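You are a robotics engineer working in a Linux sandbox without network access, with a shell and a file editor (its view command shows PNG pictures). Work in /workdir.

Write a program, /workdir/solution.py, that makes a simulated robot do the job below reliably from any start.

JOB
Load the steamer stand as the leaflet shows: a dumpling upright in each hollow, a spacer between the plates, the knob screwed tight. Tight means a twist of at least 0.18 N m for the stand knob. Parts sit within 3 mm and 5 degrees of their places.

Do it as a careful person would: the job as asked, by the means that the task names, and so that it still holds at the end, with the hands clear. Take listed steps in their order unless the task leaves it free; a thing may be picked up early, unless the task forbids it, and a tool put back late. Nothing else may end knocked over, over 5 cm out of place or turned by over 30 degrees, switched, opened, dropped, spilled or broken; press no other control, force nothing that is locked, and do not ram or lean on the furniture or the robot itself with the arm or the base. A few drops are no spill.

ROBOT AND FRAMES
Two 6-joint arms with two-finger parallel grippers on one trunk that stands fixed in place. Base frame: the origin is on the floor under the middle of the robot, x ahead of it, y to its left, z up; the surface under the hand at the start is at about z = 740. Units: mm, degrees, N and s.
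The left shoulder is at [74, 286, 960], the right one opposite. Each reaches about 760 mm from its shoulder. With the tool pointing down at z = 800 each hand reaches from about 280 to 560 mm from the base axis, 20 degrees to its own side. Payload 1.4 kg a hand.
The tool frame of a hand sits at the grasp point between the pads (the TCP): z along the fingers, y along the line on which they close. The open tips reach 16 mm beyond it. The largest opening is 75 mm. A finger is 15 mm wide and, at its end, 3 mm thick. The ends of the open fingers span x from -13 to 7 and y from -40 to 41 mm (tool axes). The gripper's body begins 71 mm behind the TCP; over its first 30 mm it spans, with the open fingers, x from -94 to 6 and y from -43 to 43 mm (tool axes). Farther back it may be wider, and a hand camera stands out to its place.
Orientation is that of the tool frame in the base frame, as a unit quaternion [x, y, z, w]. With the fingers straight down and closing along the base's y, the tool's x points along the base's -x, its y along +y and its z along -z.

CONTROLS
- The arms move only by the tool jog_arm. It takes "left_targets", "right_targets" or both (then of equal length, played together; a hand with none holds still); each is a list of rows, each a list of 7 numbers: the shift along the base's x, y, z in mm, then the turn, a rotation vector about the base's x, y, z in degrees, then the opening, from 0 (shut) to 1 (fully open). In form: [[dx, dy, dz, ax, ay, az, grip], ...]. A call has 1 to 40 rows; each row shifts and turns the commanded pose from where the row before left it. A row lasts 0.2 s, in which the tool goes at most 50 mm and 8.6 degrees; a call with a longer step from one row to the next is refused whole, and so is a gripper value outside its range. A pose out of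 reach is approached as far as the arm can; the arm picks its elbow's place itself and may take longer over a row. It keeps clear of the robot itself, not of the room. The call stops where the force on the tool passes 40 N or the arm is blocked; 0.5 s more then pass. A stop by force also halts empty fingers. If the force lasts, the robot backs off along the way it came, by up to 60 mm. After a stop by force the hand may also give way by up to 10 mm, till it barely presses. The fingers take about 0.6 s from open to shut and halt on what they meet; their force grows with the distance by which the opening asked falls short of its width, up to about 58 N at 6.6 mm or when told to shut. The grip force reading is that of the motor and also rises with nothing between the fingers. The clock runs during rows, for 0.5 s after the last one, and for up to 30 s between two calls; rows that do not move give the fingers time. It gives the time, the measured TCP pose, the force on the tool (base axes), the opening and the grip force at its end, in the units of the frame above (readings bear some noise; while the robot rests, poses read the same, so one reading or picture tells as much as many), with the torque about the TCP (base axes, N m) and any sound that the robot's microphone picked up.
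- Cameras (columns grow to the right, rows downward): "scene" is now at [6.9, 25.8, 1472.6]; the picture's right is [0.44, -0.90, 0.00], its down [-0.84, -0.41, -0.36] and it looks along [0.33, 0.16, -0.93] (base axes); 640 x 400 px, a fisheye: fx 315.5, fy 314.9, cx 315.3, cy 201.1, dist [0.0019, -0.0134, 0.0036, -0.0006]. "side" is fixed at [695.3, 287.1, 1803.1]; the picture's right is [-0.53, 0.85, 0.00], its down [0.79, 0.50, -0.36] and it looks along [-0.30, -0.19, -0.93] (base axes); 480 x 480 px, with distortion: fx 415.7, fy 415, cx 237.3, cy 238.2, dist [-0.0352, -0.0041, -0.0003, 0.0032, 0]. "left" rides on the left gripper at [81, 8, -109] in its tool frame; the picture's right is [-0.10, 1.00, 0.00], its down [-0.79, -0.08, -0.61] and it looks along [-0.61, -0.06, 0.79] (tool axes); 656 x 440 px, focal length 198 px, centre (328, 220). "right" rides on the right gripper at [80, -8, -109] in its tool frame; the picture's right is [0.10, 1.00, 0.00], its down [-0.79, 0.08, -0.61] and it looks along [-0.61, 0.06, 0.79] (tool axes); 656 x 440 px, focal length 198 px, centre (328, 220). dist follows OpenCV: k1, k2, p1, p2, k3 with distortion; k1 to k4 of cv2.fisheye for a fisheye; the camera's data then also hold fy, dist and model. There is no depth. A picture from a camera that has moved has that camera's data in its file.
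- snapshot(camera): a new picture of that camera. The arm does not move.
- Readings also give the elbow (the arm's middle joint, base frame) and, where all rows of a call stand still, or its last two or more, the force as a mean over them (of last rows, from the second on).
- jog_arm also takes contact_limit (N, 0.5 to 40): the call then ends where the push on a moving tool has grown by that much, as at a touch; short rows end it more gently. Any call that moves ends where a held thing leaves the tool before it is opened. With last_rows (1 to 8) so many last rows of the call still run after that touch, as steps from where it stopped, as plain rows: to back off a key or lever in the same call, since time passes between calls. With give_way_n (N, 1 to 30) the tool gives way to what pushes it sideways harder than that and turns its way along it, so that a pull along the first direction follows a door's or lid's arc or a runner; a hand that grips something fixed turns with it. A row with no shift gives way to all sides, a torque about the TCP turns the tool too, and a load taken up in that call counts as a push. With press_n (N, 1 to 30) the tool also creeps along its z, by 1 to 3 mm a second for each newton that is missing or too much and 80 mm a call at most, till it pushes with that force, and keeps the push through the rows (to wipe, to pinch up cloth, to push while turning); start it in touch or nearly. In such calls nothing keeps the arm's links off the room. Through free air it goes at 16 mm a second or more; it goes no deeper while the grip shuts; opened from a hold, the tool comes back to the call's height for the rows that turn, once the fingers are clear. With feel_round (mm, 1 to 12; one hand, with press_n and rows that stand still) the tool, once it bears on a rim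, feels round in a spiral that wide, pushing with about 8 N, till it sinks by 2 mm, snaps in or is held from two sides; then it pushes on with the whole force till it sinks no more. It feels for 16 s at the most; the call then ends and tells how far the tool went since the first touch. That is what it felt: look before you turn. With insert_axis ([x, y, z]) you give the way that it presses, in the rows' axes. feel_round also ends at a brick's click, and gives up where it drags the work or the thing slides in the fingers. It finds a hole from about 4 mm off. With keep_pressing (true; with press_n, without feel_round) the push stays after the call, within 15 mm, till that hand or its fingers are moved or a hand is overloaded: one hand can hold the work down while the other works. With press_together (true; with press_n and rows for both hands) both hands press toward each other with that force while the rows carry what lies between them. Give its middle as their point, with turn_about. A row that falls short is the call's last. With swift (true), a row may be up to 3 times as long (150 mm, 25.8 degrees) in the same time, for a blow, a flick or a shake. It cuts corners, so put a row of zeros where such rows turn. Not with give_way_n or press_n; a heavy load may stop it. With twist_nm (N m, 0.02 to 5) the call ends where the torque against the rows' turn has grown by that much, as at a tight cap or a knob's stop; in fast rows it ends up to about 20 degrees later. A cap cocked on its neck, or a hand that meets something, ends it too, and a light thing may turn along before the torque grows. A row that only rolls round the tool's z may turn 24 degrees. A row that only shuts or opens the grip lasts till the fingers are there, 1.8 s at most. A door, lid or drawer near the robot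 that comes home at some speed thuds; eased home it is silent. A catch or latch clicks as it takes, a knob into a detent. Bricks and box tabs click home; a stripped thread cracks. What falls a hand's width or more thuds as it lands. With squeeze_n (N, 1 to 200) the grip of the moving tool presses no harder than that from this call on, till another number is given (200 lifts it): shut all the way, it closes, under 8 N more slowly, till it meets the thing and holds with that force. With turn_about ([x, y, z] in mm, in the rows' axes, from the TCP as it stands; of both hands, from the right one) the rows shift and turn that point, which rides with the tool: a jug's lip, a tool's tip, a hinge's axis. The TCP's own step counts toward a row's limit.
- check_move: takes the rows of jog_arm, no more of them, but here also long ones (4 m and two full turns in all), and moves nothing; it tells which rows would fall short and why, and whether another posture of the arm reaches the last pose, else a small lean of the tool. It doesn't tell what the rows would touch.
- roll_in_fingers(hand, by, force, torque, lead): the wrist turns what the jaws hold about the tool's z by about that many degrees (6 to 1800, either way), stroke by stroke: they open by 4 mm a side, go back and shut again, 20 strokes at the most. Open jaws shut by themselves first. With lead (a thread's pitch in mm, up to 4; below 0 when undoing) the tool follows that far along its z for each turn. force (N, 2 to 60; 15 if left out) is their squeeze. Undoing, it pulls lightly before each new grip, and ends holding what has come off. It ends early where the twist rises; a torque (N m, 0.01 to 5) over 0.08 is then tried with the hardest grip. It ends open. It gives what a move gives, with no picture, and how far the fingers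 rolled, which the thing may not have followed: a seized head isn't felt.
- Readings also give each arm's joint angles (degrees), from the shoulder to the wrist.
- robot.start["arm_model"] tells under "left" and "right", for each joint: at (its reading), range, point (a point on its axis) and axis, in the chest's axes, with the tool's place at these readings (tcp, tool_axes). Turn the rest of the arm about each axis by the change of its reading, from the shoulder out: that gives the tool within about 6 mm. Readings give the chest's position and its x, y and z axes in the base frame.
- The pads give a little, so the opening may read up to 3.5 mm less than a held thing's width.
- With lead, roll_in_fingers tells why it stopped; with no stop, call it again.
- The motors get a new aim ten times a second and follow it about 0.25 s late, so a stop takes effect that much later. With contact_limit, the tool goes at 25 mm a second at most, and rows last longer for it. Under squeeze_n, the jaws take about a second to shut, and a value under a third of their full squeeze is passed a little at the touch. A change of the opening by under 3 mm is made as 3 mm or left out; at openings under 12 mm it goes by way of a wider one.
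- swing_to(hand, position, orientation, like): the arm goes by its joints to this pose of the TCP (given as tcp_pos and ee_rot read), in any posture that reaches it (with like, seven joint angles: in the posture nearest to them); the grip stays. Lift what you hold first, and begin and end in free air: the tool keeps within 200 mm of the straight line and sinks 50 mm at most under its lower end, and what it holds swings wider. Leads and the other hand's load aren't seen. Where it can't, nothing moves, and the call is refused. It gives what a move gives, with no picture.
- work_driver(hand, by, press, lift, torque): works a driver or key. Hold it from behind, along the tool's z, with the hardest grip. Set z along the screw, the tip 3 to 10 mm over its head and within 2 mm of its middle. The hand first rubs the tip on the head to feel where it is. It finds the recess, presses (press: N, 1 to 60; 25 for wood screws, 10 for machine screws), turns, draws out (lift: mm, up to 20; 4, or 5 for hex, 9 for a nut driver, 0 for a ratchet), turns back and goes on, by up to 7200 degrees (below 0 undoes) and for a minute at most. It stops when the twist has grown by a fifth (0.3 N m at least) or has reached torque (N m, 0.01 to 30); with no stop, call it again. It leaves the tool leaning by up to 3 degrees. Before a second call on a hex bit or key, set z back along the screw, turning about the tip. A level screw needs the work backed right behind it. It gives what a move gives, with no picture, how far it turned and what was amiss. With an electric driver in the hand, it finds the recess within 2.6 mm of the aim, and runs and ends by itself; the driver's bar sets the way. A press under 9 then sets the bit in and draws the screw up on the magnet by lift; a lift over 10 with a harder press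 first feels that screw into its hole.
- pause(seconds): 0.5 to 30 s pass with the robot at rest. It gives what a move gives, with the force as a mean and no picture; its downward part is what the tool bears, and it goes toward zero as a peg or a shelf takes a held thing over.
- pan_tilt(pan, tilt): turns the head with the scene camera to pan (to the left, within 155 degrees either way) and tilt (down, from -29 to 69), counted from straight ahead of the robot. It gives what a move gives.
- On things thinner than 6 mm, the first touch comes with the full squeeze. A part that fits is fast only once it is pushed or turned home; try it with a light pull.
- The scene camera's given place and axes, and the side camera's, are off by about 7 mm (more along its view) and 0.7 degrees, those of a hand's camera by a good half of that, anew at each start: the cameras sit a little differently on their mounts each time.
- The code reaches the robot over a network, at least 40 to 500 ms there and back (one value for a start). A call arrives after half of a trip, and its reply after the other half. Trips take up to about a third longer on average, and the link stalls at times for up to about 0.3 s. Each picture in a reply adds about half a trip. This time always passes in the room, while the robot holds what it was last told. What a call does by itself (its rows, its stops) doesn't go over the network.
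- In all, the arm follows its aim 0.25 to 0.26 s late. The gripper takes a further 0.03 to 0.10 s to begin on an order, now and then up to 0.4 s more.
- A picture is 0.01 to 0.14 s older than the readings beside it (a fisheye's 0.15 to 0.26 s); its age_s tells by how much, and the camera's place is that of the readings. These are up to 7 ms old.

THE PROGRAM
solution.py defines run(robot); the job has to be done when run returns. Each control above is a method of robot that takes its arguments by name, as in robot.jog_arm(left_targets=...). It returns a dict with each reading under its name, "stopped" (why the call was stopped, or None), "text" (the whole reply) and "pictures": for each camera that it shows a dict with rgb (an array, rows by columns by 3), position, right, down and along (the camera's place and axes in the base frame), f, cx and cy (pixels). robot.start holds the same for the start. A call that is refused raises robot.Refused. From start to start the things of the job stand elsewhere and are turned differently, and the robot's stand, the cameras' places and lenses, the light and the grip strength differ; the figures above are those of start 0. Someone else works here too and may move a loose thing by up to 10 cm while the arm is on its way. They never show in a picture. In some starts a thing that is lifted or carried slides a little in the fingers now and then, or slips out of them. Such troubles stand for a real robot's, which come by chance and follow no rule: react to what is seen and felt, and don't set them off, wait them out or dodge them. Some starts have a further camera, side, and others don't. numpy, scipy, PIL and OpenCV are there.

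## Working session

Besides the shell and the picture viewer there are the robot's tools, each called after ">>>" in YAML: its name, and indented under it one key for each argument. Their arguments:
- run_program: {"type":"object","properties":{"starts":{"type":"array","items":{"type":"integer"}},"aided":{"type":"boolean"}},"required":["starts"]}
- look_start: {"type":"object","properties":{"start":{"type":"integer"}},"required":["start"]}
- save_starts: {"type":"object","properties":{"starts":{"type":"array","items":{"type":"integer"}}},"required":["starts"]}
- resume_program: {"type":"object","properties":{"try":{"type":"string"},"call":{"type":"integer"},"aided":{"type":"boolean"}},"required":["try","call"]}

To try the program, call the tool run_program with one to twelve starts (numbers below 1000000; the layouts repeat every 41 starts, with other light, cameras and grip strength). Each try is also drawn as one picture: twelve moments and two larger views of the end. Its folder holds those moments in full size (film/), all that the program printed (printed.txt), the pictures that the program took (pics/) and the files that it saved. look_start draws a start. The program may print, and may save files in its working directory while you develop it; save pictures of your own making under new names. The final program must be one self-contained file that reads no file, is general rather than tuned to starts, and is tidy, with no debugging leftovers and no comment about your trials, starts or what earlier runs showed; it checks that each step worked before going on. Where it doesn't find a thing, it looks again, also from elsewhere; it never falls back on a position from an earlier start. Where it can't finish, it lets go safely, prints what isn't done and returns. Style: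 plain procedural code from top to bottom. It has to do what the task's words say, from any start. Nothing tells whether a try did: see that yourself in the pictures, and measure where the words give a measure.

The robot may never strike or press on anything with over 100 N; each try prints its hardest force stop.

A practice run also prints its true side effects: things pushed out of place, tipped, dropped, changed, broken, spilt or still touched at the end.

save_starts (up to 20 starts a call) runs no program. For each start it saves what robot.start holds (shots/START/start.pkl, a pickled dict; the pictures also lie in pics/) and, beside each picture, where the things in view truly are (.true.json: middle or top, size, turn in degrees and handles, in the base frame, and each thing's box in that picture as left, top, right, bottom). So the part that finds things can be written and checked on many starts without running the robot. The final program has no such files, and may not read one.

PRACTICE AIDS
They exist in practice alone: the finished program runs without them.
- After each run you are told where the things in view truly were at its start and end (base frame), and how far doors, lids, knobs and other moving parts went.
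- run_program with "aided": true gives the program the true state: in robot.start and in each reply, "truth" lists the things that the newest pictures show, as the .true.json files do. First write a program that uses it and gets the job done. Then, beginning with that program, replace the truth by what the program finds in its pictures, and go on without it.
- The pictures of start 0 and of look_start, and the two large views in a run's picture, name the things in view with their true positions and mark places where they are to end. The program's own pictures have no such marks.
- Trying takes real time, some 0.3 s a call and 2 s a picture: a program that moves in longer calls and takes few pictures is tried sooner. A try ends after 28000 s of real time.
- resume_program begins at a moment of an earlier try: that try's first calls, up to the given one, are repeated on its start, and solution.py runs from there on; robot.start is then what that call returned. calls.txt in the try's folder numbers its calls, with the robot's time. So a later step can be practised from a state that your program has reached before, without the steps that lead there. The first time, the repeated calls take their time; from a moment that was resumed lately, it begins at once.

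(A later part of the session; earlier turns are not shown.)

```bash
cd /workdir; cat src/p4_things.py
```

```text
# ---------------------------------------------------------------- shapes

# Every part is round. Its outline is given as (radius, height above its base).
PROFILES = {
    "stand": [(62, 2.6), (13.5, 15), (12, 22)],
    "rod": [(4, 0), (4, 168)],
    "plate": [(63, 0), (76, 11), (84, 11), (84, 12.2), (12, 12.2), (12, 28)],
    "spacer": [(11, 0), (11, 23), (10, 24)],
    "knob": [(11, 0), (11, 9), (14.7, 13), (14.7, 29), (12, 32)],
    "dumpling": [(12, 0), (15.8, 2.5), (18.2, 6.5), (19.2, 11.5), (18.8, 16), (16.8, 21.5), (12.8, 27), (7.5, 32), (3.2, 36), (1.5, 39)]}
HEIGHT = {kind: profile[-1][1] for kind, profile in PROFILES.items()}
RADIUS = {kind: max(r for r, _ in profile) for kind, profile in PROFILES.items()}
WAIST = {"stand": 2.6, "plate": 12.2, "spacer": 12.0, "knob": 21.0, "dumpling": 11.5}  # where each is widest
FALLEN = {"spacer": [90], "knob": [84, 180]}  # the leans at which these can lie; a dumpling can at almost any
SMALL = {"spacer": 30, "knob": 20, "dumpling": 42}  # the parts that can fall over, and the lean from which they right themselves
DECK = 12.2
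HOLLOWS = 50 * toward(45 + 90.0 * np.arange(4)) + 3 * UP
STEAM_HOLES = np.array([r * toward(90.0 * k + angle) + DECK * UP for k in range(4)
                        for r, angle in [(58, 0), (66, -5), (66, 5), (75, -9), (75, 0), (75, 9)]])
PLEATS, PLEATED, PLEAT_ANGLES = 11, 0.43, np.arange(66) * 360 / 66
PLEAT_POINTS = np.array([np.interp(z, [15, 21, 27, 33], [16.9, 14.7, 10.5, 5.2]) * toward(PLEAT_ANGLES) + z * UP for z in np.arange(13, 30, 2.0)])
COUNT = {"stand": 1, "plate": 3, "spacer": 2, "knob": 1, "dumpling": 12}
NEAR = 45.0  # distances beyond this are of no interest


def surface_points(kind, around):
    return np.array([r * toward(a) + z * UP for r, z in PROFILES[kind] for a in np.arange(around) * 360 / around])


def distance_table(kind):
    """Signed distance to a part's surface by radius and height, in half millimetres."""
    half = np.array(PROFILES[kind], np.float32)
    polygon = np.vstack([half, half[::-1] * np.float32([-1, 1])])
    return np.array([[-cv2.pointPolygonTest(polygon, (r, z), True) for z in np.arange(-NEAR, HEIGHT[kind] + NEAR, 0.5)]
                     for r in np.arange(0, RADIUS[kind] + NEAR, 0.5)])


CLOUDS = {kind: surface_points(kind, 72) for kind in PROFILES}
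DISTANCES = {kind: distance_table(kind) for kind in PROFILES}


def new_thing(kind, place, axes=None):
    """A part; it is done once it is in its place, and sure once it is known which way up it is."""
    return Record(kind=kind, place=np.array(place, float), axes=np.eye(3) if axes is None else axes,
                  done=False, sure=False, tilt=None)


def on_thing(thing, points):
    return thing.place + points @ thing.axes.T


def surface_distance(thing, points):
    local = (points - thing.place) @ thing.axes
    return map_coordinates(DISTANCES[thing.kind], [2 * length(local[..., :2]), 2 * (local[..., 2] + NEAR)], order=1, mode="nearest")


def lean_of(thing):
    return np.degrees(np.arccos(np.clip(thing.axes[2, 2], -1, 1)))


def waist_of(thing):
    return on_thing(thing, WAIST[thing.kind] * UP)


def support_height(kind, places):
    """The level that a part rests on at these places: the table, the tray's leaf or, if it is small, a plate."""
    level = TABLE + 4.0 * (plan_value(W.room_on_leaf, places) > 0)
    for plate in W.things:
        if plate.kind == "plate" and kind in SMALL:
            off = length((places[..., None, :] - on_thing(plate, HOLLOWS))[..., :2]).min(-1)
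            over = length((places - plate.place)[..., :2]) < RADIUS["plate"]
            level = np.maximum(level, over * (plate.place[2] + np.interp(off, [7, 22], [HOLLOWS[0, 2], DECK])))
    return level


def resting(kind, place, axes=np.eye(3)):
    """A part with these axes that touches down with its waist over a place."""
    height = support_height(kind, place) - (CLOUDS[kind] @ axes[2]).min() * (axes[2, 2] < 1)
    return new_thing(kind, at_height(place - WAIST[kind] * axes[:, 2], height), axes)


def with_rod(things):
    return things + [new_thing("rod", thing.place, thing.axes) for thing in things if thing.kind == "stand"]


def hand_blocks(side, width):
    """The gripper as convex blocks in the tool's axes, each the corners of a lower and an upper rectangle."""
    def rectangle(x0, x1, y0, y1, z):
        return [(x0, y0, z), (x1, y0, z), (x1, y1, z), (x0, y1, z)]
    gap, lens = width / 2, 8 * side
    blocks = [[rectangle(-8, 7, s * gap, s * (gap + 3), 16), rectangle(-13, 7, s * gap, s * (gap + 6.5), 0)] for s in (1, -1)]
    blocks += [[rectangle(-13, 7, s * gap, s * (gap + 6.5), 0), rectangle(-66, 7, s * (gap + 2), s * (gap + 24), -62)] for s in (1, -1)]
    boxes = [(-94, 7, -gap - 24, gap + 24, -63, -72), (-94, 6, -43, 43, -72, -101), (-72, -16, -28, 28, -101, -200),
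             (-16, 78, lens - 9, lens + 9, -118, -130), (75, 100, lens - 13, lens + 13, -108, -134)]
    return np.array(blocks + [[rectangle(*box[:4], box[4]), rectangle(*box[:4], box[5])] for box in boxes], float)


# ---------------------------------------------------------------- seeing the parts

def ramp(value, zero, one):
    return np.clip((value - zero) / (one - zero), 0, 1)


def classify(view):
    """Grade each pixel as pale (steel, dough), brass, dark or leaf, with the table's red as the standard."""
    table = table_mask(view) > 0
    standard = np.median(view.rgb[table], 0) if table.sum() > 2000 else TABLE_RED
    red, green, blue = np.moveaxis(cv2.GaussianBlur(view.rgb, (0, 0), 0.5) * TABLE_RED / standard + 0.5, -1, 0)
    dark = ramp(np.maximum(red, green), 78, 36)
    leaf = ramp(red / green, 0.98, 0.74) * ramp(blue / green, 0.85, 0.7)
    pale = ramp(green / red, 0.66, 0.88) * (1 - leaf)
    brass = ramp(blue / green, 0.72, 0.4) * ramp(red / green, 1.0, 1.15)
    view.grades = {"leaf": leaf, "spacer": brass, "knob": np.maximum(dark, pale * ramp(green, 110, 80)),
                   "plate": pale, "stand": pale, "dumpling": pale * (1 - dark),
                   "table": 1 - np.maximum.reduce([pale, brass, dark, leaf])}


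def paint(mask, view, points, border):
    hull = cv2.convexHull(np.clip(np.round(project(view, points)), -5000, 5000).astype(np.int32))
    cv2.fillConvexPoly(mask, hull, 0)
    cv2.polylines(mask, [hull], True, 0, 2 * border + 1)


def in_sight(view, others):
    """1 where a pixel shows neither the gripper nor one of these things."""
    mask = np.ones(view.rgb.shape[:2], np.float32)
    if view.camera in HANDS:
        place, axes = view.tool
        for block in hand_blocks(W.arms[view.camera].side, view.width)[:7]:
            paint(mask, view, place + block.reshape(-1, 3) @ axes.T, 2)
    for other in with_rod(others):
        points = on_thing(other, CLOUDS[other.kind][::3])
        if ((points - view.place) @ view.axes[:, 2]).min() > 15:
            paint(mask, view, points, 1)
    return mask


def outline(view, thing, count=80):
    """Points of a thing that make its silhouette, and the outward normals there in the picture."""
    cloud = on_thing(thing, CLOUDS[thing.kind])
    pixels = project(view, cloud)
    loop = cv2.convexHull(pixels.astype(np.float32), returnPoints=False).ravel()
    steps = pixels[np.roll(loop, -1)] - pixels[loop]
    run = np.r_[0, np.cumsum(length(steps))]
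    at = np.interp((np.arange(count) + 0.5) / count * run[-1], run, np.arange(len(run)))
    edge = np.minimum(at.astype(int), len(loop) - 1)
    points = cloud[loop][edge] + (at - edge)[:, None] * (cloud[np.roll(loop, -1)] - cloud[loop])[edge]
    real = surface_distance(thing, points) < 0.5
    return points[real], (unit(steps)[edge] @ np.array([[0, -1], [1, 0]]))[real]


def moved(thing, change, pivot):
    """A thing shifted (first three numbers) and turned about a pivot (last three)."""
    rotation = turn(change[3:])
    return new_thing(thing.kind, pivot + change[:3] + rotation @ (thing.place - pivot), rotation @ thing.axes)


def pixel_slopes(view, points, freedom, pivot):
    """How the pixels of points move with each freedom, a row of shift and turn."""
    motion = freedom[:, None, :3] + np.cross(np.radians(freedom[:, None, 3:]), points - pivot)
    return np.moveaxis(project(view, points + 0.01 * motion) - project(view, points), 0, -1) * 100


def fit_outline(view, thing, freedom, others=(), pivot=None):
    """Move a thing till its silhouette fits. Returns it, the share of the outline in sight, and the share of that which fits."""
    pivot = thing.place if pivot is None else pivot
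    mask, grade = in_sight(view, list(others)), view.grades[thing.kind].astype(np.float32)
    scale = view.focal[0] / length(thing.place - view.place)
    amounts = np.zeros(len(freedom))
    for reach in (12, 6, 3, 1.5, 1.5):
        points, normals = outline(view, moved(thing, amounts @ freedom, pivot))
        span = int(2 * min(reach, 0.7 * RADIUS[thing.kind]) * scale) + 7
        along = np.arange(-span, span + 1) / 2
        lines = project(view, points)[:, None] + along[:, None] * normals[:, None]
        values, clear = sample(grade, lines, 0), sample(mask, lines, 0) > 0.9
        sums = np.pad(np.cumsum(values, 1), ((0, 0), (1, 0))) / 5
        inside, outside = sums[:, 5:-5] - sums[:, :-10], sums[:, 10:] - sums[:, 5:-5]
        usable = np.lib.stride_tricks.sliding_window_view(clear, 10, axis=1).all(-1)
        where = along[4:-5] + 0.25
        best = np.argmax((inside - outside) * usable - 0.15 * abs(where) / along[-1], 1)[:, None]
        contrast = np.take_along_axis((inside - outside) * usable, best, 1)[:, 0]
        miss = where[best[:, 0]] + 2.5 * (np.take_along_axis(inside + outside, best, 1)[:, 0] - 1).clip(-0.3, 0.3)
        slope = np.einsum("nk,nkf->nf", normals, pixel_slopes(view, points, freedom, pivot))
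        start, left = amounts, miss
        for tolerance in (reach * scale, 0.5 * reach * scale, 0.3 * reach * scale + 0.3):
            weight = ramp(contrast, 0.3, 0.55) / (1 + (left / tolerance) ** 2)
            amounts = np.linalg.solve(slope.T * weight @ slope + np.eye(len(freedom)), slope.T * weight @ (miss + slope @ start))
            left = miss - slope @ (amounts - start)
    seen = usable[:, len(where) // 2]
    fits = seen & (contrast > 0.35) & (abs(left) < 0.8 + 0.9 * scale)
    found = moved(thing, amounts @ freedom, pivot)
    found.misfit = (np.where(fits, abs(left) / (0.8 + 0.9 * scale), 1) @ seen + 1) / (seen.sum() + 1)
    return found, seen.mean(), fits.sum() / max(seen.sum(), 1)


def fit_holes(view, plate, freedom, others=(), search=6.0, yaws=np.arange(-45, 45, 1.0)):
    """Move a plate till its steam holes fit. Returns it and the number of holes that do."""
    grey = cv2.GaussianBlur(np.log(view.rgb.mean(2) + 8), (0, 0), 0.5)
    size = 2 * int(2.6 * view.focal[0] / length(plate.place - view.place)) + 3
    spots = cv2.morphologyEx(grey, cv2.MORPH_BLACKHAT, np.ones((size, size))) * in_sight(view, list(others))
    flat = sample(spots, project(view, on_thing(plate, level_grid((0, 0), 100, 1.0, DECK))), 0)
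    flat = np.minimum(flat, 0.6)
    flat = cv2.GaussianBlur(flat, (0, 0), 1.2) - cv2.GaussianBlur(flat, (0, 0), 3.0)
    shifts = (square(search, 1.0) + [100, 100, 0])[:, None]
    scores = np.array([sample(flat, shifts + STEAM_HOLES @ about(2, yaw).T, 0).sum(1) for yaw in yaws])
    yaw, shift = np.unravel_index(np.argmax(scores), scores.shape)
    found = new_thing("plate", on_thing(plate, shifts[shift, 0] - [100, 100, 0]), plate.axes @ about(2, yaws[yaw]))
    pivot, amounts = on_thing(found, 20 * UP), np.zeros(len(freedom))
    patch = square(4, 0.5)[length(square(4, 0.5)) <= 4]
    for tolerance in (2.0, 1.0, 0.4, 0.3):
        now = moved(found, amounts @ freedom, pivot)
        points = on_thing(now, STEAM_HOLES)
        pixels = project(view, points[:, None] + patch @ now.axes.T)
        values = sample(spots, pixels, 0)
        peak = values.max(1)
        core = np.maximum(values - 0.4 * peak[:, None], 0) + 1e-9
        miss = (core[..., None] * pixels).sum(1) / core.sum(1)[:, None] - project(view, points)
        round_spot = (peak > 0.15) & ((core > 1e-6).mean(1) < 0.5)
        weight = round_spot / (1 + (length(miss) / tolerance) ** 2) ** 2 / 0.04
        slope = pixel_slopes(view, points, freedom, pivot)
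        amounts = np.linalg.solve(np.einsum("n,nki,nkj->ij", weight, slope, slope) + np.eye(len(freedom)),
                                  np.einsum("n,nki,nk->i", weight, slope, miss + slope @ amounts))
    return moved(found, amounts @ freedom, pivot), int((round_spot & (length(miss) < 0.5)).sum())


def fit_pleats(view, dumpling, shifts, others=(), squash=np.eye(3)):
    """Shift a dumpling till its pleats fit. Returns it and their score, which passes PLEATED where they do."""
    scale = view.focal[0] / length(dumpling.place - view.place)
    grey, mask = np.log(view.rgb.mean(2) + 8), in_sight(view, list(others))
    creases = (cv2.GaussianBlur(grey, (0, 0), 1.6 * scale) - cv2.GaussianBlur(grey, (0, 0), max(0.45 * scale, 0.5))).clip(-0.04, 0.04)
    points = dumpling.place + PLEAT_POINTS @ (squash @ dumpling.axes).T
    normals = unit(np.cross(np.gradient(points, axis=1), np.gradient(points, axis=0)))
    facing = ramp((normals * unit(view.place - points)).sum(-1), 0.2, 0.5)
    facing[0, 0] += 1e-6
    waves = np.exp(1j * PLEATS * np.radians(PLEAT_ANGLES + 0 * facing))[facing > 0]
    pixels = project(view, points[facing > 0] + shifts[:, None])
    weight, values = facing[facing > 0] * sample(mask, pixels, 0), sample(creases, pixels, 0)
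    values -= ((values * weight).sum(1) / (weight.sum(1) + 1e-6))[:, None]
    first, second = (values * weight) @ waves, (values * weight) @ waves ** 2
    strength = abs(first) + (second * np.conj(unit(first[:, None])[:, 0]) ** 2).real
    scores = strength / np.sqrt(((values ** 2 + 1e-5) * weight).sum(1) * max(facing.sum(), 150) + 1e-9)
    peak = np.maximum(scores - 0.85 * scores.max(), 1e-9) * (length(shifts - shifts[np.argmax(scores)]) < 2.5)
    return new_thing("dumpling", dumpling.place + peak @ shifts / peak.sum(), dumpling.axes), scores.max()


def square(half, step=0.75):
    """Level shifts in all directions."""
    return level_grid((0, 0), half, step, 0).reshape(-1, 3)


SINKING = 30 * np.eye(6)[2:3]
SLIDING = 30 * np.eye(6)[:2]
SLIDING_AND_SPINNING = np.diag([30, 30, 0.3, 0.1, 0.1, 30])


def resting_axes(kind, step):
    """The ways in which a small part can rest: upright, or fallen toward bearings a step apart."""
    return [np.eye(3)] + [about(2, way) @ about(1, lean) for lean in FALLEN[kind]
                          for way in range(0, 180 if kind == "spacer" else 360, step if lean < 180 else 360)]


def identify(view, kind, place, others):
    """The resting pose in which a spacer or the knob best fits the picture near a place; None if none does."""
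    options = []
    for axes in resting_axes(kind, 12):
        guess = resting(kind, place, axes)
        found, seen, fits = fit_outline(view, guess, SLIDING, others)
        if seen > 0.4 and fits > 0.6 and length(found.place - guess.place) < 15:
            options.append((0.5 - found.misfit + 0.03 * (axes[2, 2] == 1), found))
    merit, found = max(options, key=lambda option: option[0], default=(0, None))
    note("identify", kind, ['%.2f %d %d' % (m, lean_of(t), bearing(t.axes[:, 2])) for m, t in sorted(options, key=lambda o: -o[0])[:4]], options and '%.2f' % options[0][0])
    return found if merit > 0 else None


# A dumpling that may lie any way is told by the directions of the edges in a patch square to the line
# of sight. These are kept as complex numbers of twice their angle, so that light and dark don't matter.
PATCH, LIKELY = level_grid((0, 0), 29.6, 0.8, 0), 0.52
WAYS = np.array([(1 - z * z) ** 0.5 * toward(137.5 * n) + z * UP for n, z in enumerate(np.linspace(-0.998, 0.998, 500))])


def edges_of(patch):
    down, right = np.gradient(patch, 0.8)
    return (right + 1j * down) ** 2


def filled_patch(points):
    """The area that points cover in the patch, and the edges along its border."""
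    corners = cv2.convexHull(np.int32((points[..., :2].reshape(-1, 2) - PATCH[0, 0, :2]) * 20))
    area = cv2.fillConvexPoly(np.zeros(PATCH.shape[:2], np.float32), corners, 1, cv2.LINE_8, 4)
    edges = edges_of(gaussian_filter(area, 1.6))
    return area, edges / (abs(edges).max() + 1e-9)


@cache
def dumpling_patterns():
    """For each way that a dumpling's axis may point: the edges of its outline, rim and pleats, and its plain base."""
    heights = np.arange(0, 39.1, 0.5)[:, None]
    radii = np.interp(heights, *np.array(PROFILES["dumpling"]).T[::-1]) - 0.4
    skin = radii[..., None] * toward(np.arange(0, 360, 1.5)) + (heights[..., None] - WAIST["dumpling"]) * UP
    pleats = np.gradient(gaussian_filter(skin, (1.5, 0, 0)), axis=0)
    normals, patterns = unit(np.cross(np.gradient(skin, axis=1), pleats)), []
    for way in WAYS:
        axes = upright(way)
        points, shown = skin @ axes, (normals @ axes[:, 2] > 0.25) & (heights > 6) & (heights < 35)
        border, (base, rim) = filled_patch(points[::2, ::4])[1], filled_patch(points[0])
        rim = rim * (way[2] < -0.1) * ramp(abs(border), 0.5, 0)
        inside, edges = ramp(abs(border) + abs(rim), 0.5, 0), 0 * border
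        columns, rows = np.rint((points[shown][:, :2] - PATCH[0, 0, :2]) / 0.8).astype(int).T
        edges[rows, columns] = -(unit(pleats[shown] @ axes[:, :2]) @ [1, 1j]) ** 2
        edges = edges * inside + 2.2 * border + 2 * rim
        pattern = np.ravel([edges.real, edges.imag, -0.6 * base * inside * (way[2] < -0.1)])
        patterns.append(pattern / length(pattern) * max(1 - way[2] / 4, 1) / 37.5)
    return np.float32(patterns)


def facing(view, place):
    """The axes of a patch at a place, as rows; the last points at the camera."""
    back = unit(view.place - place)
    across = unit(np.cross(UP + 1e-6, back))
    return np.array([across, np.cross(back, across), back])


def edge_fields(view, patches):
    """For each patch of points, the directions of the edges there and which points are in sight."""
    grey, mask = np.log(view.rgb.mean(2) + 8), in_sight(view, held_things(view))
    for pixels in (project(view, patch) for patch in patches):
        edges = edges_of(sample(grey, pixels, 0))
        real, imaginary, energy = cv2.split(cv2.GaussianBlur(np.dstack([edges.real, edges.imag, abs(edges)]), (0, 0), 0.9))
        yield (real + 1j * imaginary) / (energy + 1.5e-4), sample(mask, pixels, 0) > 0.9


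def bare_floors(view, place):
    """The hollows near a place whose round floors can be seen; they look much like a dumpling's base."""
    plates = [plate for plate in obstacles() if plate.kind == "plate" and length((plate.place - place)[:2]) < 95]
    if not plates:
        return []
    floors = on_thing(fit_holes(view, max(plates, key=lambda plate: plate.place[2]), SLIDING_AND_SPINNING)[0], HOLLOWS)
    ring = np.exp(-2j * np.radians(bearing(PATCH))) * (abs(length(PATCH) - 15) < 2)
    return [floor for floor, (edges, clear) in zip(floors, edge_fields(view, floors[:, None, None] + PATCH))
            if (edges * ring)[clear].real.sum() > 0.43 * (abs(ring)[clear].sum() + 40)]


def match_dumpling(view, waists):
    """Scores by place and by way for a dumpling with its waist there; they pass LIKELY where one is."""
    patches = (waist + PATCH @ facing(view, waist) for waist in waists)
    fields = [np.ravel(np.float32([edges.real, edges.imag, abs(edges) - 0.3]) * clear) for edges, clear in edge_fields(view, patches)]
    nearest = np.argmax(WAYS @ facing(view, waists.mean(0)).T @ WAYS.T, 1)
    scores = np.array(fields) @ dumpling_patterns()[nearest].T
    for floor in bare_floors(view, waists.mean(0)):
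        scores[length(np.cross(unit(waists - view.place), floor + 4 * UP - view.place)) < 20] *= 0.5
    return scores


def sight_dumpling(view, waist, reach):
    """For each way, a dumpling's best score within reach of a place and the direction in which the camera then sees it."""
    waists = waist + square(reach, 1.5) @ facing(view, waist)
    scores = match_dumpling(view, waists)
    peaks = np.maximum(scores - scores.max(0) + 0.04, 0)
    return Record(scores=scores.max(0), camera=view.place, directions=unit(peaks.T @ (waists - view.place)))


def dumpling_from(sightings, waist, axis=None):
    """The dumpling that these sightings near a place agree on, its score, and its lead over all other ways."""
    scores = np.mean([sighting.scores for sighting in sightings], 0)
    near = WAYS @ (WAYS[np.argmax(scores)] if axis is None else axis)
    peak = np.maximum(scores - scores[near > 0.95].max() + 0.04, 0) * (near > 0.9)
    guess = resting("dumpling", waist, upright(unit(peak @ WAYS) if axis is None else axis).T)
    normal = np.diag([0.01, 0.01, 0.15 if axis is None else 0.01])
    pull = normal @ (waist_of(guess) if axis is None else waist)
    for sighting in sightings:
        direction = unit(peak @ sighting.directions)
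        across = (np.eye(3) - np.outer(direction, direction)) * ramp(peak @ sighting.scores / peak.sum(), 0.35, 0.7)
        normal, pull = normal + across, pull + across @ sighting.camera
    guess.place = guess.place + np.linalg.solve(normal, pull) - waist_of(guess)
    return guess, scores[near > 0.95].max(), scores[near > 0.95].max() - scores[near < 0.7].max()


def scan_for_dumpling(view, plate, known):
    """A dumpling anywhere on a plate but where those that are known lie; or None."""
    waists = plate.place + square(78, 3.0)[length(square(78, 3.0)) < 78]
    waists[:, 2] = support_height("dumpling", waists) + 17
    apart = [length(np.cross(unit(waists - view.place), on_thing(other, 16 * UP) - view.place)) > 27 for other in known]
    free = np.all(apart + [length((waists - plate.place)[:, :2]) > 25], 0)
    scores = match_dumpling(view, waists[free]).max(1) if free.any() else np.zeros(1)
    note("scan %.2f" % scores.max(), free.any() and waists[free][np.argmax(scores)])
    return resting("dumpling", waists[free][np.argmax(scores)]) if scores.max() > LIKELY else None


def find_shapes(view, kind, middle, half, others=(), level=TABLE):
    """Things of a kind's colour and size within a square of a level, the best fitting first."""
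    radius = RADIUS[kind]
    grid = level_grid(middle, half + 2 * radius, radius / 7, level + min(0.5 * HEIGHT[kind], 0.8 * radius))
    pixels = project(view, grid)
    flat, clear = sample(view.grades[kind].astype(np.float32), pixels, 0), sample(in_sight(view, list(others)), pixels, 0)
    away = length(level_grid((0, 0), 12, 1, 0)) / 7
    disc, ring = (cv2.filter2D(flat * clear, -1, np.float32(k)) / (cv2.filter2D(clear, -1, np.float32(k)) + 0.1 * k.sum())
                  for k in (away < 0.8, (away > 1.25) & (away < 1.7)))
    score = disc - ring
    peaks = (score == cv2.dilate(score, np.ones((11, 11)))) & (score > 0.3)
    found = []
    for value, spot in sorted(zip(score[peaks], grid[peaks]), key=lambda pair: -pair[0])[:40]:
        guess = resting(kind, spot) if level == TABLE else new_thing(kind, at_height(spot, level))
        thing, seen, fits = fit_outline(view, guess, SLIDING, others)
        thing, seen, fits = fit_outline(view, thing, SLIDING, others) if fits > 0.3 else (thing, seen, fits)
        if seen > 0.4 and fits > 0.5 and all(length(thing.place - other.place) > radius for _, other in found):
            found.append((fits * (1 + seen) + value / 4, thing))
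    return [thing for _, thing in sorted(found, key=lambda pair: -pair[0])]


# ---------------------------------------------------------------- the layout, from the head camera

PLAN = level_grid((450, 100), 900, 4.0, TABLE)  # the cells of the maps of the table


def plan_value(cells, points):
    index = np.clip(np.rint((points[..., :2] - PLAN[0, 0, :2]) / 4).astype(int), 0, len(PLAN) - 1)
    return cells[index[..., 1], index[..., 0]]


def distance_from(cells):
    return 4 * cv2.distanceTransform(np.uint8(~cells), cv2.DIST_L2, 5) - 2


def largest_patch(cells):
    _, labels, stats, _ = cv2.connectedComponentsWithStats(np.uint8(cells))
    return labels == 1 + np.argmax(stats[1:, cv2.CC_STAT_AREA]) if len(stats) > 1 else cells


def filled(polygon):
    corners = np.rint((polygon.reshape(-1, 2) - PLAN[0, 0, :2]) / 4).astype(np.int32)
    return cv2.fillConvexPoly(np.zeros(PLAN.shape[:2], np.uint8), corners, 1) > 0


def head_view(pan=10, tilt=55):
    W.robot.pan_tilt(pan=pan, tilt=tilt)
    W.robot.pause(seconds=0.5)
    view = new_view("scene")
    locate_view(view, 60)
    classify(view)
    return view


def map_fixtures(view):
    """Map the table's extent, the tray and whatever else stands in the way."""
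    pixels = project(view, PLAN)
    bare, leaf, pale = (sample(view.grades[name].astype(np.float32), pixels, 0) > 0.5 for name in ("table", "leaf", "plate"))
    table = filled(cv2.convexHull(np.float32(PLAN[largest_patch(cv2.erode(np.uint8(bare), np.ones((3, 3))))][:, :2])))
    leaf = largest_patch(sample(view.grades["leaf"].astype(np.float32), project(view, PLAN + 4 * UP), 0) * table > 0.5)
    if leaf.sum() < 1000:
        raise Trouble("the tray is not in sight")
    middle, size, angle = cv2.minAreaRect(np.float32(PLAN[leaf][:, :2]))
    leaf, tray = (filled(cv2.boxPoints((middle, np.add(size, rim), angle))) for rim in (0, 30))
    unknown = cv2.morphologyEx(np.uint8(table & pale & ~tray), cv2.MORPH_CLOSE, np.ones((5, 5))) > 0
    leaflet = largest_patch(unknown)
    leaflet = filled(cv2.convexHull(np.float32(PLAN[leaflet][:, :2]))) if leaflet.sum() > 2200 else leaflet & False
    crossbar = (PLAN[..., 0] < 166) & (abs(PLAN[..., 1]) < 430)
    shoulders = np.minimum(*(length((PLAN - arm.foot)[..., :2]) for arm in W.arms.values())) < 65
    W.to_leaflet = distance_from(leaflet)
    W.walls = [(distance_from(tray & ~leaf), 0, TABLE + 13), (W.to_leaflet, 0, TABLE + 240),
               (distance_from(crossbar), 805, 882), (distance_from(shoulders), 805, 1010)]
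    W.on_table = table
    W.room_on_table = np.minimum(distance_from(~table) - 10, distance_from(tray | leaflet))
    W.room_on_leaf = distance_from(~leaf)
```

```bash
cd /workdir; cat src/p5_plan.py
```

```text
# ---------------------------------------------------------------- keeping clear

def hand_points(arm, width):
    """Points on the gripper's surface, about a centimetre apart, in the tool's axes."""
    points = []
    for corners in hand_blocks(arm.side, width):
        sizes = [length(corners[1, 1] - corners[1, 0]), length(corners[1, 3] - corners[1, 0]), length(corners[1, 0] - corners[0, 0])]
        shares = np.stack(np.meshgrid(*(np.linspace(0, 1, int(size / 11) + 2) for size in sizes)), -1).reshape(-1, 3)
        u, v, w = shares[(abs(shares - 0.5) == 0.5).any(1)].T[..., None]
        lower, upper = (c[0] + u * (c[1] - c[0]) + v * (c[3] - c[0]) for c in corners)
        points.append(lower + w * (upper - lower))
    return np.vstack(points)


def arm_points(arm, q, wrist_place):
    """Points 13 mm under the surface of the forearm and the two wrist motors."""
    elbow, pitch, wrist = (point[:, None] for point in forward(arm, q + arm.errors[0])[2])
    along, across = unit(wrist - pitch), toward(90 - arm.side * q[:, :1])
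    out = np.cross(along, across)
    cosine, sine = 19 * toward(np.arange(0, 360, 45.0)).T[:2, :, None]
    forearm = [pitch + share * (elbow - pitch) + cosine * across + sine * np.cross(unit(pitch - elbow), across) for share in np.arange(1, 8) / 12]
    motors = [pitch + aside * across + cosine * along + sine * out for aside in (-22, 0, 22)]
    motors += [wrist + far * out + cosine * along + sine * across for far in (52, 68, 84)]
    return np.hstack(forearm + motors) + wrist_place[:, None] - wrist


def gaps_at(points, solids, floor):
    """Distances of points from these solids and the fixtures; the table and the plates count only where floor is set."""
    gaps = np.where(floor, np.minimum(points[..., 2] - TABLE, NEAR), NEAR)
    for distances, bottom, top in W.walls:
        off = abs(points[..., 2] - (bottom + top) / 2) - (top - bottom) / 2
        near = off < NEAR
        gaps[near] = np.minimum(gaps[near], np.maximum(plan_value(distances, points[near]), off[near]))
    for solid in with_rod(solids):
        half = RADIUS[solid.kind] + NEAR + HEIGHT[solid.kind] * length(solid.axes[:2, 2])
        near = (points[..., 2] < solid.place[2] + HEIGHT[solid.kind] + NEAR) & (floor | (solid.kind != "plate"))
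        near[near] = (abs(points[near][:, :2] - solid.place[:2]) < half).all(1)
        gaps[near] = np.minimum(gaps[near], surface_distance(solid, points[near]) - 1)
    return gaps


def clearance(arm, places, axes, width, solids, load=None, close=False):
    """For each pose, the joints' spare angle and the least gap to anything. In close work the fingertips may touch down."""
    q = motor_angles(arm, places, axes)
    spare, gaps = spare_angle(arm, q), np.zeros(len(places))
    good = spare > 0
    if good.any():
        body = hand_points(arm, width)
        if load:
            body = np.vstack([body, on_thing(load, surface_points(load.kind, 8 + int(RADIUS[load.kind] / 2)))])
        points = places[good, None] + body @ axes[good].transpose(0, 2, 1)
        gaps[good] = gaps_at(points, solids, np.broadcast_to(~(close & (body[:, 2] > -2)), points.shape[:2])).min(1)
        links = arm_points(arm, q[good], places[good] - axes[good] @ WRIST_TO_TCP)
        room = gaps_at(links, solids, np.ones(links.shape[:2], bool)).min(1)
        gaps[good] = np.minimum(gaps[good], np.where(room < NEAR - 1.5, room - 17, NEAR))
    return spare, gaps


def obstacles(but=None):
    held = [arm.load.thing for arm in W.arms.values() if arm.load]
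    return [thing for thing in W.things if thing is not but and all(thing is not other for other in held)]


# ---------------------------------------------------------------- finding a way

def as_node(arm, place, axes):
    """A pose as bearing and distance from the arm's foot, height, heading counted from that bearing, and tilt."""
    way, heading = bearing(place - arm.foot), bearing(axes[:, 1]) - 90
    tilt = np.degrees(np.arctan2(axes[:, 2] @ toward(heading), -axes[2, 2]))
    return np.array([way, length((place - arm.foot)[:2]), place[2], wrap(heading - way), tilt])


def node_poses(arm, nodes):
    places = arm.foot * [1, 1, 0] + nodes[:, 1:2] * toward(nodes[:, 0]) + nodes[:, 2:3] * UP
    return places, attitude(nodes[:, 0] + nodes[:, 3], nodes[:, 4])


def find_way(arm, start, goal, margin):
    """A short chain of nodes that keeps a margin (less near its ends), with the gaps along it; or None."""
    scale, solids = np.array([7, 1, 1, 1.8, 2.5]), obstacles()

    def measure(nodes):
        return clearance(arm, *node_poses(arm, nodes), max(arm.opening, arm.width), solids, arm.load)

    ends = np.array([start, goal])
    end_spare, end_gaps = measure(ends)

    def check(nodes):
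        spare, gaps = measure(nodes)
        away = length((nodes[:, None] - ends) * scale)
        return (spare > min(2, end_spare.min() - 0.5)) & (gaps > np.minimum(margin, (end_gaps - 3 + 0.2 * away).min(1))), gaps

    low, high = ends.min(0), ends.max(0)
    scattered = W.random.uniform(np.minimum(low - [20, 0, 0, 25, 0], [999, 290, 999, 0, 99]),
                                 np.maximum(high + [20, 0, 0, 25, 0], [-999, 420, 1040, 0, -99]), (110, 5))
    beside = [end + [way, out, up, 0, 0] for end in ends for up in (25, 70, 130) for way, out in [(0, 0), (0, -60), (0, -130), (9, 0), (-9, 0)]]
    nodes = np.vstack([beside, scattered])
    nodes = np.vstack([ends, nodes[check(nodes)[0]]])
    costs, known = length((nodes[:, None] - nodes) * scale) + 25, {}
    for _ in range(250):
        total, before = dijkstra(costs, indices=0, return_predecessors=True)
        if not np.isfinite(total[1]):
            return None
        route = [1]
        while route[0]:
            route.insert(0, before[route[0]])
        for a, b in zip(route, route[1:]):
            if (a, b) not in known:
                line = np.linspace(nodes[a], nodes[b], int(costs[a, b] / 11))[1:]
                good, gaps = check(line)
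                known[a, b] = line, gaps
                if not good.all():
                    costs[a, b] = costs[b, a] = 0
                    break
        else:
            return [np.concatenate(part) for part in zip(*(known[edge] for edge in zip(route, route[1:])))]
    return None


def travel(arm, place, axes):
    """Go to a pose round everything, slowly where there is little room."""
    now = tool_pose(arm)
    start, goal = as_node(arm, *now), as_node(arm, place, axes)
    for margin in (26, 26, 16, 9):
        way = find_way(arm, start, goal, margin)
        if way is not None:
            break
    else:
        raise NoWay(f"no way for the {arm.name} arm to {np.round(place)}")
    nodes, gaps = way
    places, level = node_poses(arm, nodes)
    rolls = turn_of(np.array([now[1], axes]) @ node_poses(arm, np.array([start, goal]))[1].transpose(0, 2, 1))
    share = np.arange(1, len(nodes) + 1)[:, None] / len(nodes)
    pace = np.clip(minimum_filter1d(gaps, 5) / 40, 0.25, 1.0)
    follow(arm, through(arm, places, turn((1 - share) * rolls[0] + share * rolls[1]) @ level), pace)


def parked(arm):
    return abs(arm.q - PARKED).max() < 4


def park(arm):
    if not parked(arm):
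        travel(arm, *true_pose(arm, PARKED))


def make_room_for(arm):
    for other in W.arms.values():
        if other is not arm:
            park(other)


def views_of(target):
    """Pictures of a place from one side after another, the clearest first, as steep as the empty hands can take them."""
    tilts, ups, backs = np.array(list(product((0, 15, 30, 45), (55, 95), (0, -45, 45, 90, 135))), float).T
    others, options = [thing for thing in obstacles() if length(waist_of(thing) - target) > 12], []
    for arm, side in product([arm for arm in W.arms.values() if not arm.load], (0, 80, -80)):
        heading = bearing(target - arm.foot) + side
        places, axes = target + ups[:, None] * UP - backs[:, None] * toward(heading), attitude(heading, tilts)
        spare, gaps = clearance(arm, places, axes, 50, obstacles())
        sight = target + np.linspace(0.2, 1, 14)[:, None, None] * (places + axes @ arm.lens - target)
        hidden = ramp(gaps_at(sight, others, np.ones(sight.shape[:2], bool)).min(0), 15, 0)
        costs = np.where((spare > 3) & (gaps > 14), 6 * hidden + tilts / 15 + ups / 50 + abs(backs) / 60, np.inf)
        options.append((costs.min() + abs(side) / 160 + length(target - arm.foot) / 100, arm, places[np.argmin(costs)], axes[np.argmin(costs)]))
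    for cost, arm, place, axes in sorted(options, key=lambda option: option[0]):
        if np.isfinite(cost):
            make_room_for(arm)
            jaws(arm, 50)
            with suppress(NoWay):
                travel(arm, place, axes)
                yield look(arm)


# ---------------------------------------------------------------- choosing a hold

# How each part is held: the fingertips' height above its base, its width there, how much wider the
# jaws open, their squeeze in N, the tilts of the tool that may be used (the best first), and the
# cost of each step down that list.
HOLDS = {
    "stand": Record(tips=140, width=8, slack=28, squeeze=30, tilts=(20, 30, 40, 48, 56, 64), reluctance=0.5),
    "plate": Record(tips=15.5, width=24, slack=14, squeeze=60, tilts=(-13, -20, 0, 15, 30, 42, 50, 55), reluctance=0.4),
    "spacer": Record(tips=8, width=22, slack=14, squeeze=20, tilts=(0, -13, -20, 15, 30, 42, 50, 54, 57, 59), reluctance=0.4),
    "knob": Record(tips=14, width=30, slack=14, squeeze=40, tilts=(0, 8, 15, 30, 42, 50, 54, 57, 59, 60, 61), reluctance=0.4),
    "dumpling": Record(tips=7, width=38, slack=12, squeeze=3.4, tilts=(0, 12, -12, 24, 35, 45), reluctance=0.9)}
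FINGERTIPS = np.array([[-8.0, 0, 16], [7, 0, 16]])
HEADINGS = np.arange(-180, 180, 10.0)
PITCHES = (50, 35, 20, 0, -20, -40)  # the tilts at which a fallen part may be taken and put down
HOVER = 45.0


def stretch_of(kind, tilt):
    """The flattest holds are for the last millimetres of reach: their fingertips stop this far short of a part's axis."""
    return 0.13 * RADIUS[kind] * max(tilt - 57, 0) * (kind in FALLEN)


def ideal_load(kind, tilt, tips=None):
    """Where an upright part sits in the tool's axes when it is taken at this tilt, with the camera off the table."""
    axes = attitude(0, tilt)
    anchor = np.array([0.5 + 6.5 * np.clip(tilt / 35, -1, 1), 0, 16])
    tips = tips or HOLDS[kind].tips - 2.5 * (kind == "dumpling" and tilt > 30)
    height = max(tips - min((FINGERTIPS - anchor) @ axes[2]), 4.6 - ([100, 0, -108] - anchor) @ axes[2])
    return new_thing(kind, anchor - height * axes[2] + stretch_of(kind, tilt) * axes[0], axes.T)


def fallen_load(thing, heading, tilt, depth=7):
    """Where a fallen part sits in the tool's axes when the fingertips reach so far below its waist."""
    rise = WAIST[thing.kind] * thing.axes[2, 2] - (CLOUDS[thing.kind] @ thing.axes[2]).min()
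    standing, axes = ideal_load(thing.kind, tilt, rise - depth), attitude(heading, tilt).T @ thing.axes
    load = new_thing(thing.kind, on_thing(standing, rise * UP) - WAIST[thing.kind] * axes[:, 2], axes)
    load.tilt = tilt
    return load


def tilt_of(load):
    return np.degrees(np.arctan2(-load.axes[0, 2], -load.axes[2, 2]))


def pose_for(load, base, heading):
    """The tool's pose that has its load on base, for any array of headings; upright, unless the load has a set tilt."""
    level = attitude(0, tilt_of(load) if load.tilt is None else load.tilt)
    axes = about(2, heading) @ (upright(level @ load.axes[:, 2]) @ level if load.tilt is None else level)
    return base - axes @ load.place, axes


def off_the_deck(place, axes):
    """The pose, raised where the fingertips would touch a plate."""
    lowest = (place + FINGERTIPS @ axes.T)[:, 2].min()
    decks = [thing.place[2] + DECK for thing in obstacles() if thing.kind == "plate" and length((thing.place - place)[:2]) < 95]
    return place + max([deck + 2.5 - lowest for deck in decks] + [0]) * UP, axes


def heading_costs(arm, load, base, rise, slack, solids, headings=HEADINGS):
    """How awkward each heading is for going straight down onto base from so high; inf where it won't do."""
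    places, axes = pose_for(load, base, headings)
    spare, gaps = np.full(len(headings), np.inf), np.full(len(headings), np.inf)
    for up in (rise, 0):
        spare = np.minimum(spare, spare_angle(arm, motor_angles(arm, places + up * UP, axes)))
    for up in np.linspace(0, rise, int(rise / 30) + 2):
        good = (spare > 1.5) & (gaps > 3)
        if good.any():
            found = clearance(arm, places[good] + up * UP, axes[good], HOLDS[load.kind].width + slack, solids, close=True)[1]
            gaps[good] = np.minimum(gaps[good], found)
    costs = 25 / np.clip(spare, 1, 25) + 40 / np.clip(gaps, 1, 14) + abs(wrap(headings - bearing(base - arm.foot))) / 90
    return np.where((spare > 1.5) & (gaps > 3), costs, np.inf)
```

```bash
cd /workdir; awk 'length>130 {print FILENAME":"FNR": "$0}' src/p*.py | grep -v "note(" ; awk 'length>120' solution.py | wc -l; cat ed.py; grep -n "450, 100\|400, 0" src/p*.py | cut -c1-150; grep -n "note(" src/p*.py | wc -l
```

```text
src/p2_motion.py:53:     """Play a list of commanded joint angles. Says whether the command stands: a stop makes the measured poses the commanded ones."""
src/p4_things.py:12:     "dumpling": [(12, 0), (15.8, 2.5), (18.2, 6.5), (19.2, 11.5), (18.8, 16), (16.8, 21.5), (12.8, 27), (7.5, 32), (3.2, 36), (1.5, 39)]}
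src/p4_things.py:23: PLEAT_POINTS = np.array([np.interp(z, [15, 21, 27, 33], [16.9, 14.7, 10.5, 5.2]) * toward(PLEAT_ANGLES) + z * UP for z in np.arange(13, 30, 2.0)])
src/p4_things.py:56:     return map_coordinates(DISTANCES[thing.kind], [2 * length(local[..., :2]), 2 * (local[..., 2] + NEAR)], order=1, mode="nearest")
src/p4_things.py:94:     blocks += [[rectangle(-13, 7, s * gap, s * (gap + 6.5), 0), rectangle(-66, 7, s * (gap + 2), s * (gap + 24), -62)] for s in (1, -1)]
src/p4_things.py:232:     creases = (cv2.GaussianBlur(grey, (0, 0), 1.6 * scale) - cv2.GaussianBlur(grey, (0, 0), max(0.45 * scale, 0.5))).clip(-0.04, 0.04)
src/p4_things.py:348:     fields = [np.ravel(np.float32([edges.real, edges.imag, abs(edges) - 0.3]) * clear) for edges, clear in edge_fields(view, patches)]
src/p5_plan.py:9:         sizes = [length(corners[1, 1] - corners[1, 0]), length(corners[1, 3] - corners[1, 0]), length(corners[1, 0] - corners[0, 0])]
src/p5_plan.py:23:     forearm = [pitch + share * (elbow - pitch) + cosine * across + sine * np.cross(unit(pitch - elbow), across) for share in np.arange(1, 8) / 12]
src/p5_plan.py:98:     beside = [end + [way, out, up, 0, 0] for end in ends for up in (25, 70, 130) for way, out in [(0, 0), (0, -60), (0, -130), (9, 0), (-9, 0)]]
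src/p5_plan.py:166:         options.append((costs.min() + abs(side) / 160 + length(target - arm.foot) / 100, arm, places[np.argmin(costs)], axes[np.argmin(costs)]))
src/p6_skills.py:32:     return [thing for thing in obstacles() if not thing.done and any(lies_on(other, thing.kind, thing.place) for other in obstacles())]
src/p6_skills.py:70:     return [new_thing("spacer", other.place + 4 * UP) if lies_on(other, kind, place) else other for other in others] + held_things(view)
src/p6_skills.py:96:         found, good = (pleated, True) if score > PLEATED else (found, good and thing.sure and length(found.place - thing.place) < 5)
src/p6_skills.py:178:         cover = sample(np.float32(view.grades[kind] * in_sight(view, [])), project(view, core + square(3, 1.5)[:, None]), 0).mean(1).max()
src/p6_skills.py:204:     """Measure how the part sits in the fingers: where it stands as they shut, or later how far it has slid down. Says whether that worked."""
src/p7_job.py:94:     """The cheapest of the most promising places, as cost, base and heading. A hold that has to work there next is given as load and turn."""
src/p7_job.py:167:                 cost = costs[n] + abs(askew[n]) / 15 + 7 / depth + max(left, 10) / 6 + 8 * (left > SMALL[thing.kind]) + abs(last - first) / 60
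src/p7_job.py:174:     """Pitch a fallen part up till it can right itself, or lay it down so that the hand can do that next. Says whether there was a way."""
src/p7_job.py:198:     wishes = np.min([np.minimum(reach_costs(way.arm, way.load, places), length(places - way.arm.foot) / 10) + way.costs.min() for way in ways], 0)
src/p7_job.py:211:     near = [other for other in obstacles(thing) if not other.done and length(other.place - thing.place) < 160 + RADIUS[other.kind]]
src/p7_job.py:215:             wishes = cramped + 20 * ramp(length(places - thing.place) - RADIUS[other.kind], 200, 80) + length(places - other.place) / 150
src/p7_job.py:235:         things = sorted((thing for thing in loose(kind) if not fallen(thing)), key=lambda thing: length(thing.place - W.stand.place))
src/p7_job.py:396:     others = [other for other in obstacles() if other.place[2] + HEIGHT[other.kind] > level and not lies_on(other, found.kind, found.place)]
src/p7_job.py:397:     apart = all(length((waist_of(found) - waist_of(other))[:2]) > 0.8 * (RADIUS[found.kind] + RADIUS[other.kind]) for other in others)
src/p7_job.py:423:             candidates = [identify(view, kind, found.place, others) for found in find_shapes(view, kind, plate.place, 70, others, plate.place[2] + 7)[:2]]
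src/p7_job.py:472:     for arm, place, axes in sorted(stations, key=lambda station: (length(station[0].foot - W.lost_at), length(station[1] - W.lost_at))):
src/p7_job.py:544:                    stand=None, stand_moves=0, stand_lost=False, lost_at=np.array([450, 100, TABLE]), gathered=False, turned=0.0, tight=False)
74
p1,p2,p3,p4,p5,p6,p7=['/workdir/src/'+x for x in 'p1_kin.py p2_motion.py p3_calib.py p4_things.py p5_plan.py p6_skills.py p7_job.py'.split()]
def sub(f,a,b,n=1):
    s=open(f).read(); assert s.count(a)>=1,(f,a); assert n==0 or s.count(a)==n,(f,a,s.count(a)); open(f,'w').write(s.replace(a,b))
def fn(f,name,new):
    """replace a whole top-level function"""
    import re
    s=open(f).read(); m=re.search(r'^def %s\(.*?(?=\n\n\n|\Z)'%name,s,re.S|re.M); assert m,name
    open(f,'w').write(s[:m.start()]+new.strip('\n')+('\n' if m.end()==len(s) else '')+s[m.end():])
src/p3_calib.py:189:    pivot, rotation = np.array([400, 0, TABLE]), about(2, frame[2])
src/p4_things.py:414:PLAN = level_grid((450, 100), 900, 4.0, TABLE)  # the cells of the maps of the table
src/p7_job.py:256:    return np.maximum(near - 365, 0) / 5 + np.maximum(310 - near, 0) / 5 + np.maximum(far - 400, 0) / 40
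src/p7_job.py:443:        for found in find_shapes(view, kind, (450, 100), 600, obstacles() + held_things(view) if W.surveyed else ()):
src/p7_job.py:544:                   stand=None, stand_moves=0, stand_lost=False, lost_at=np.array([450, 100, TABLE]), gathered=False, turned=0.0, tig
27
```

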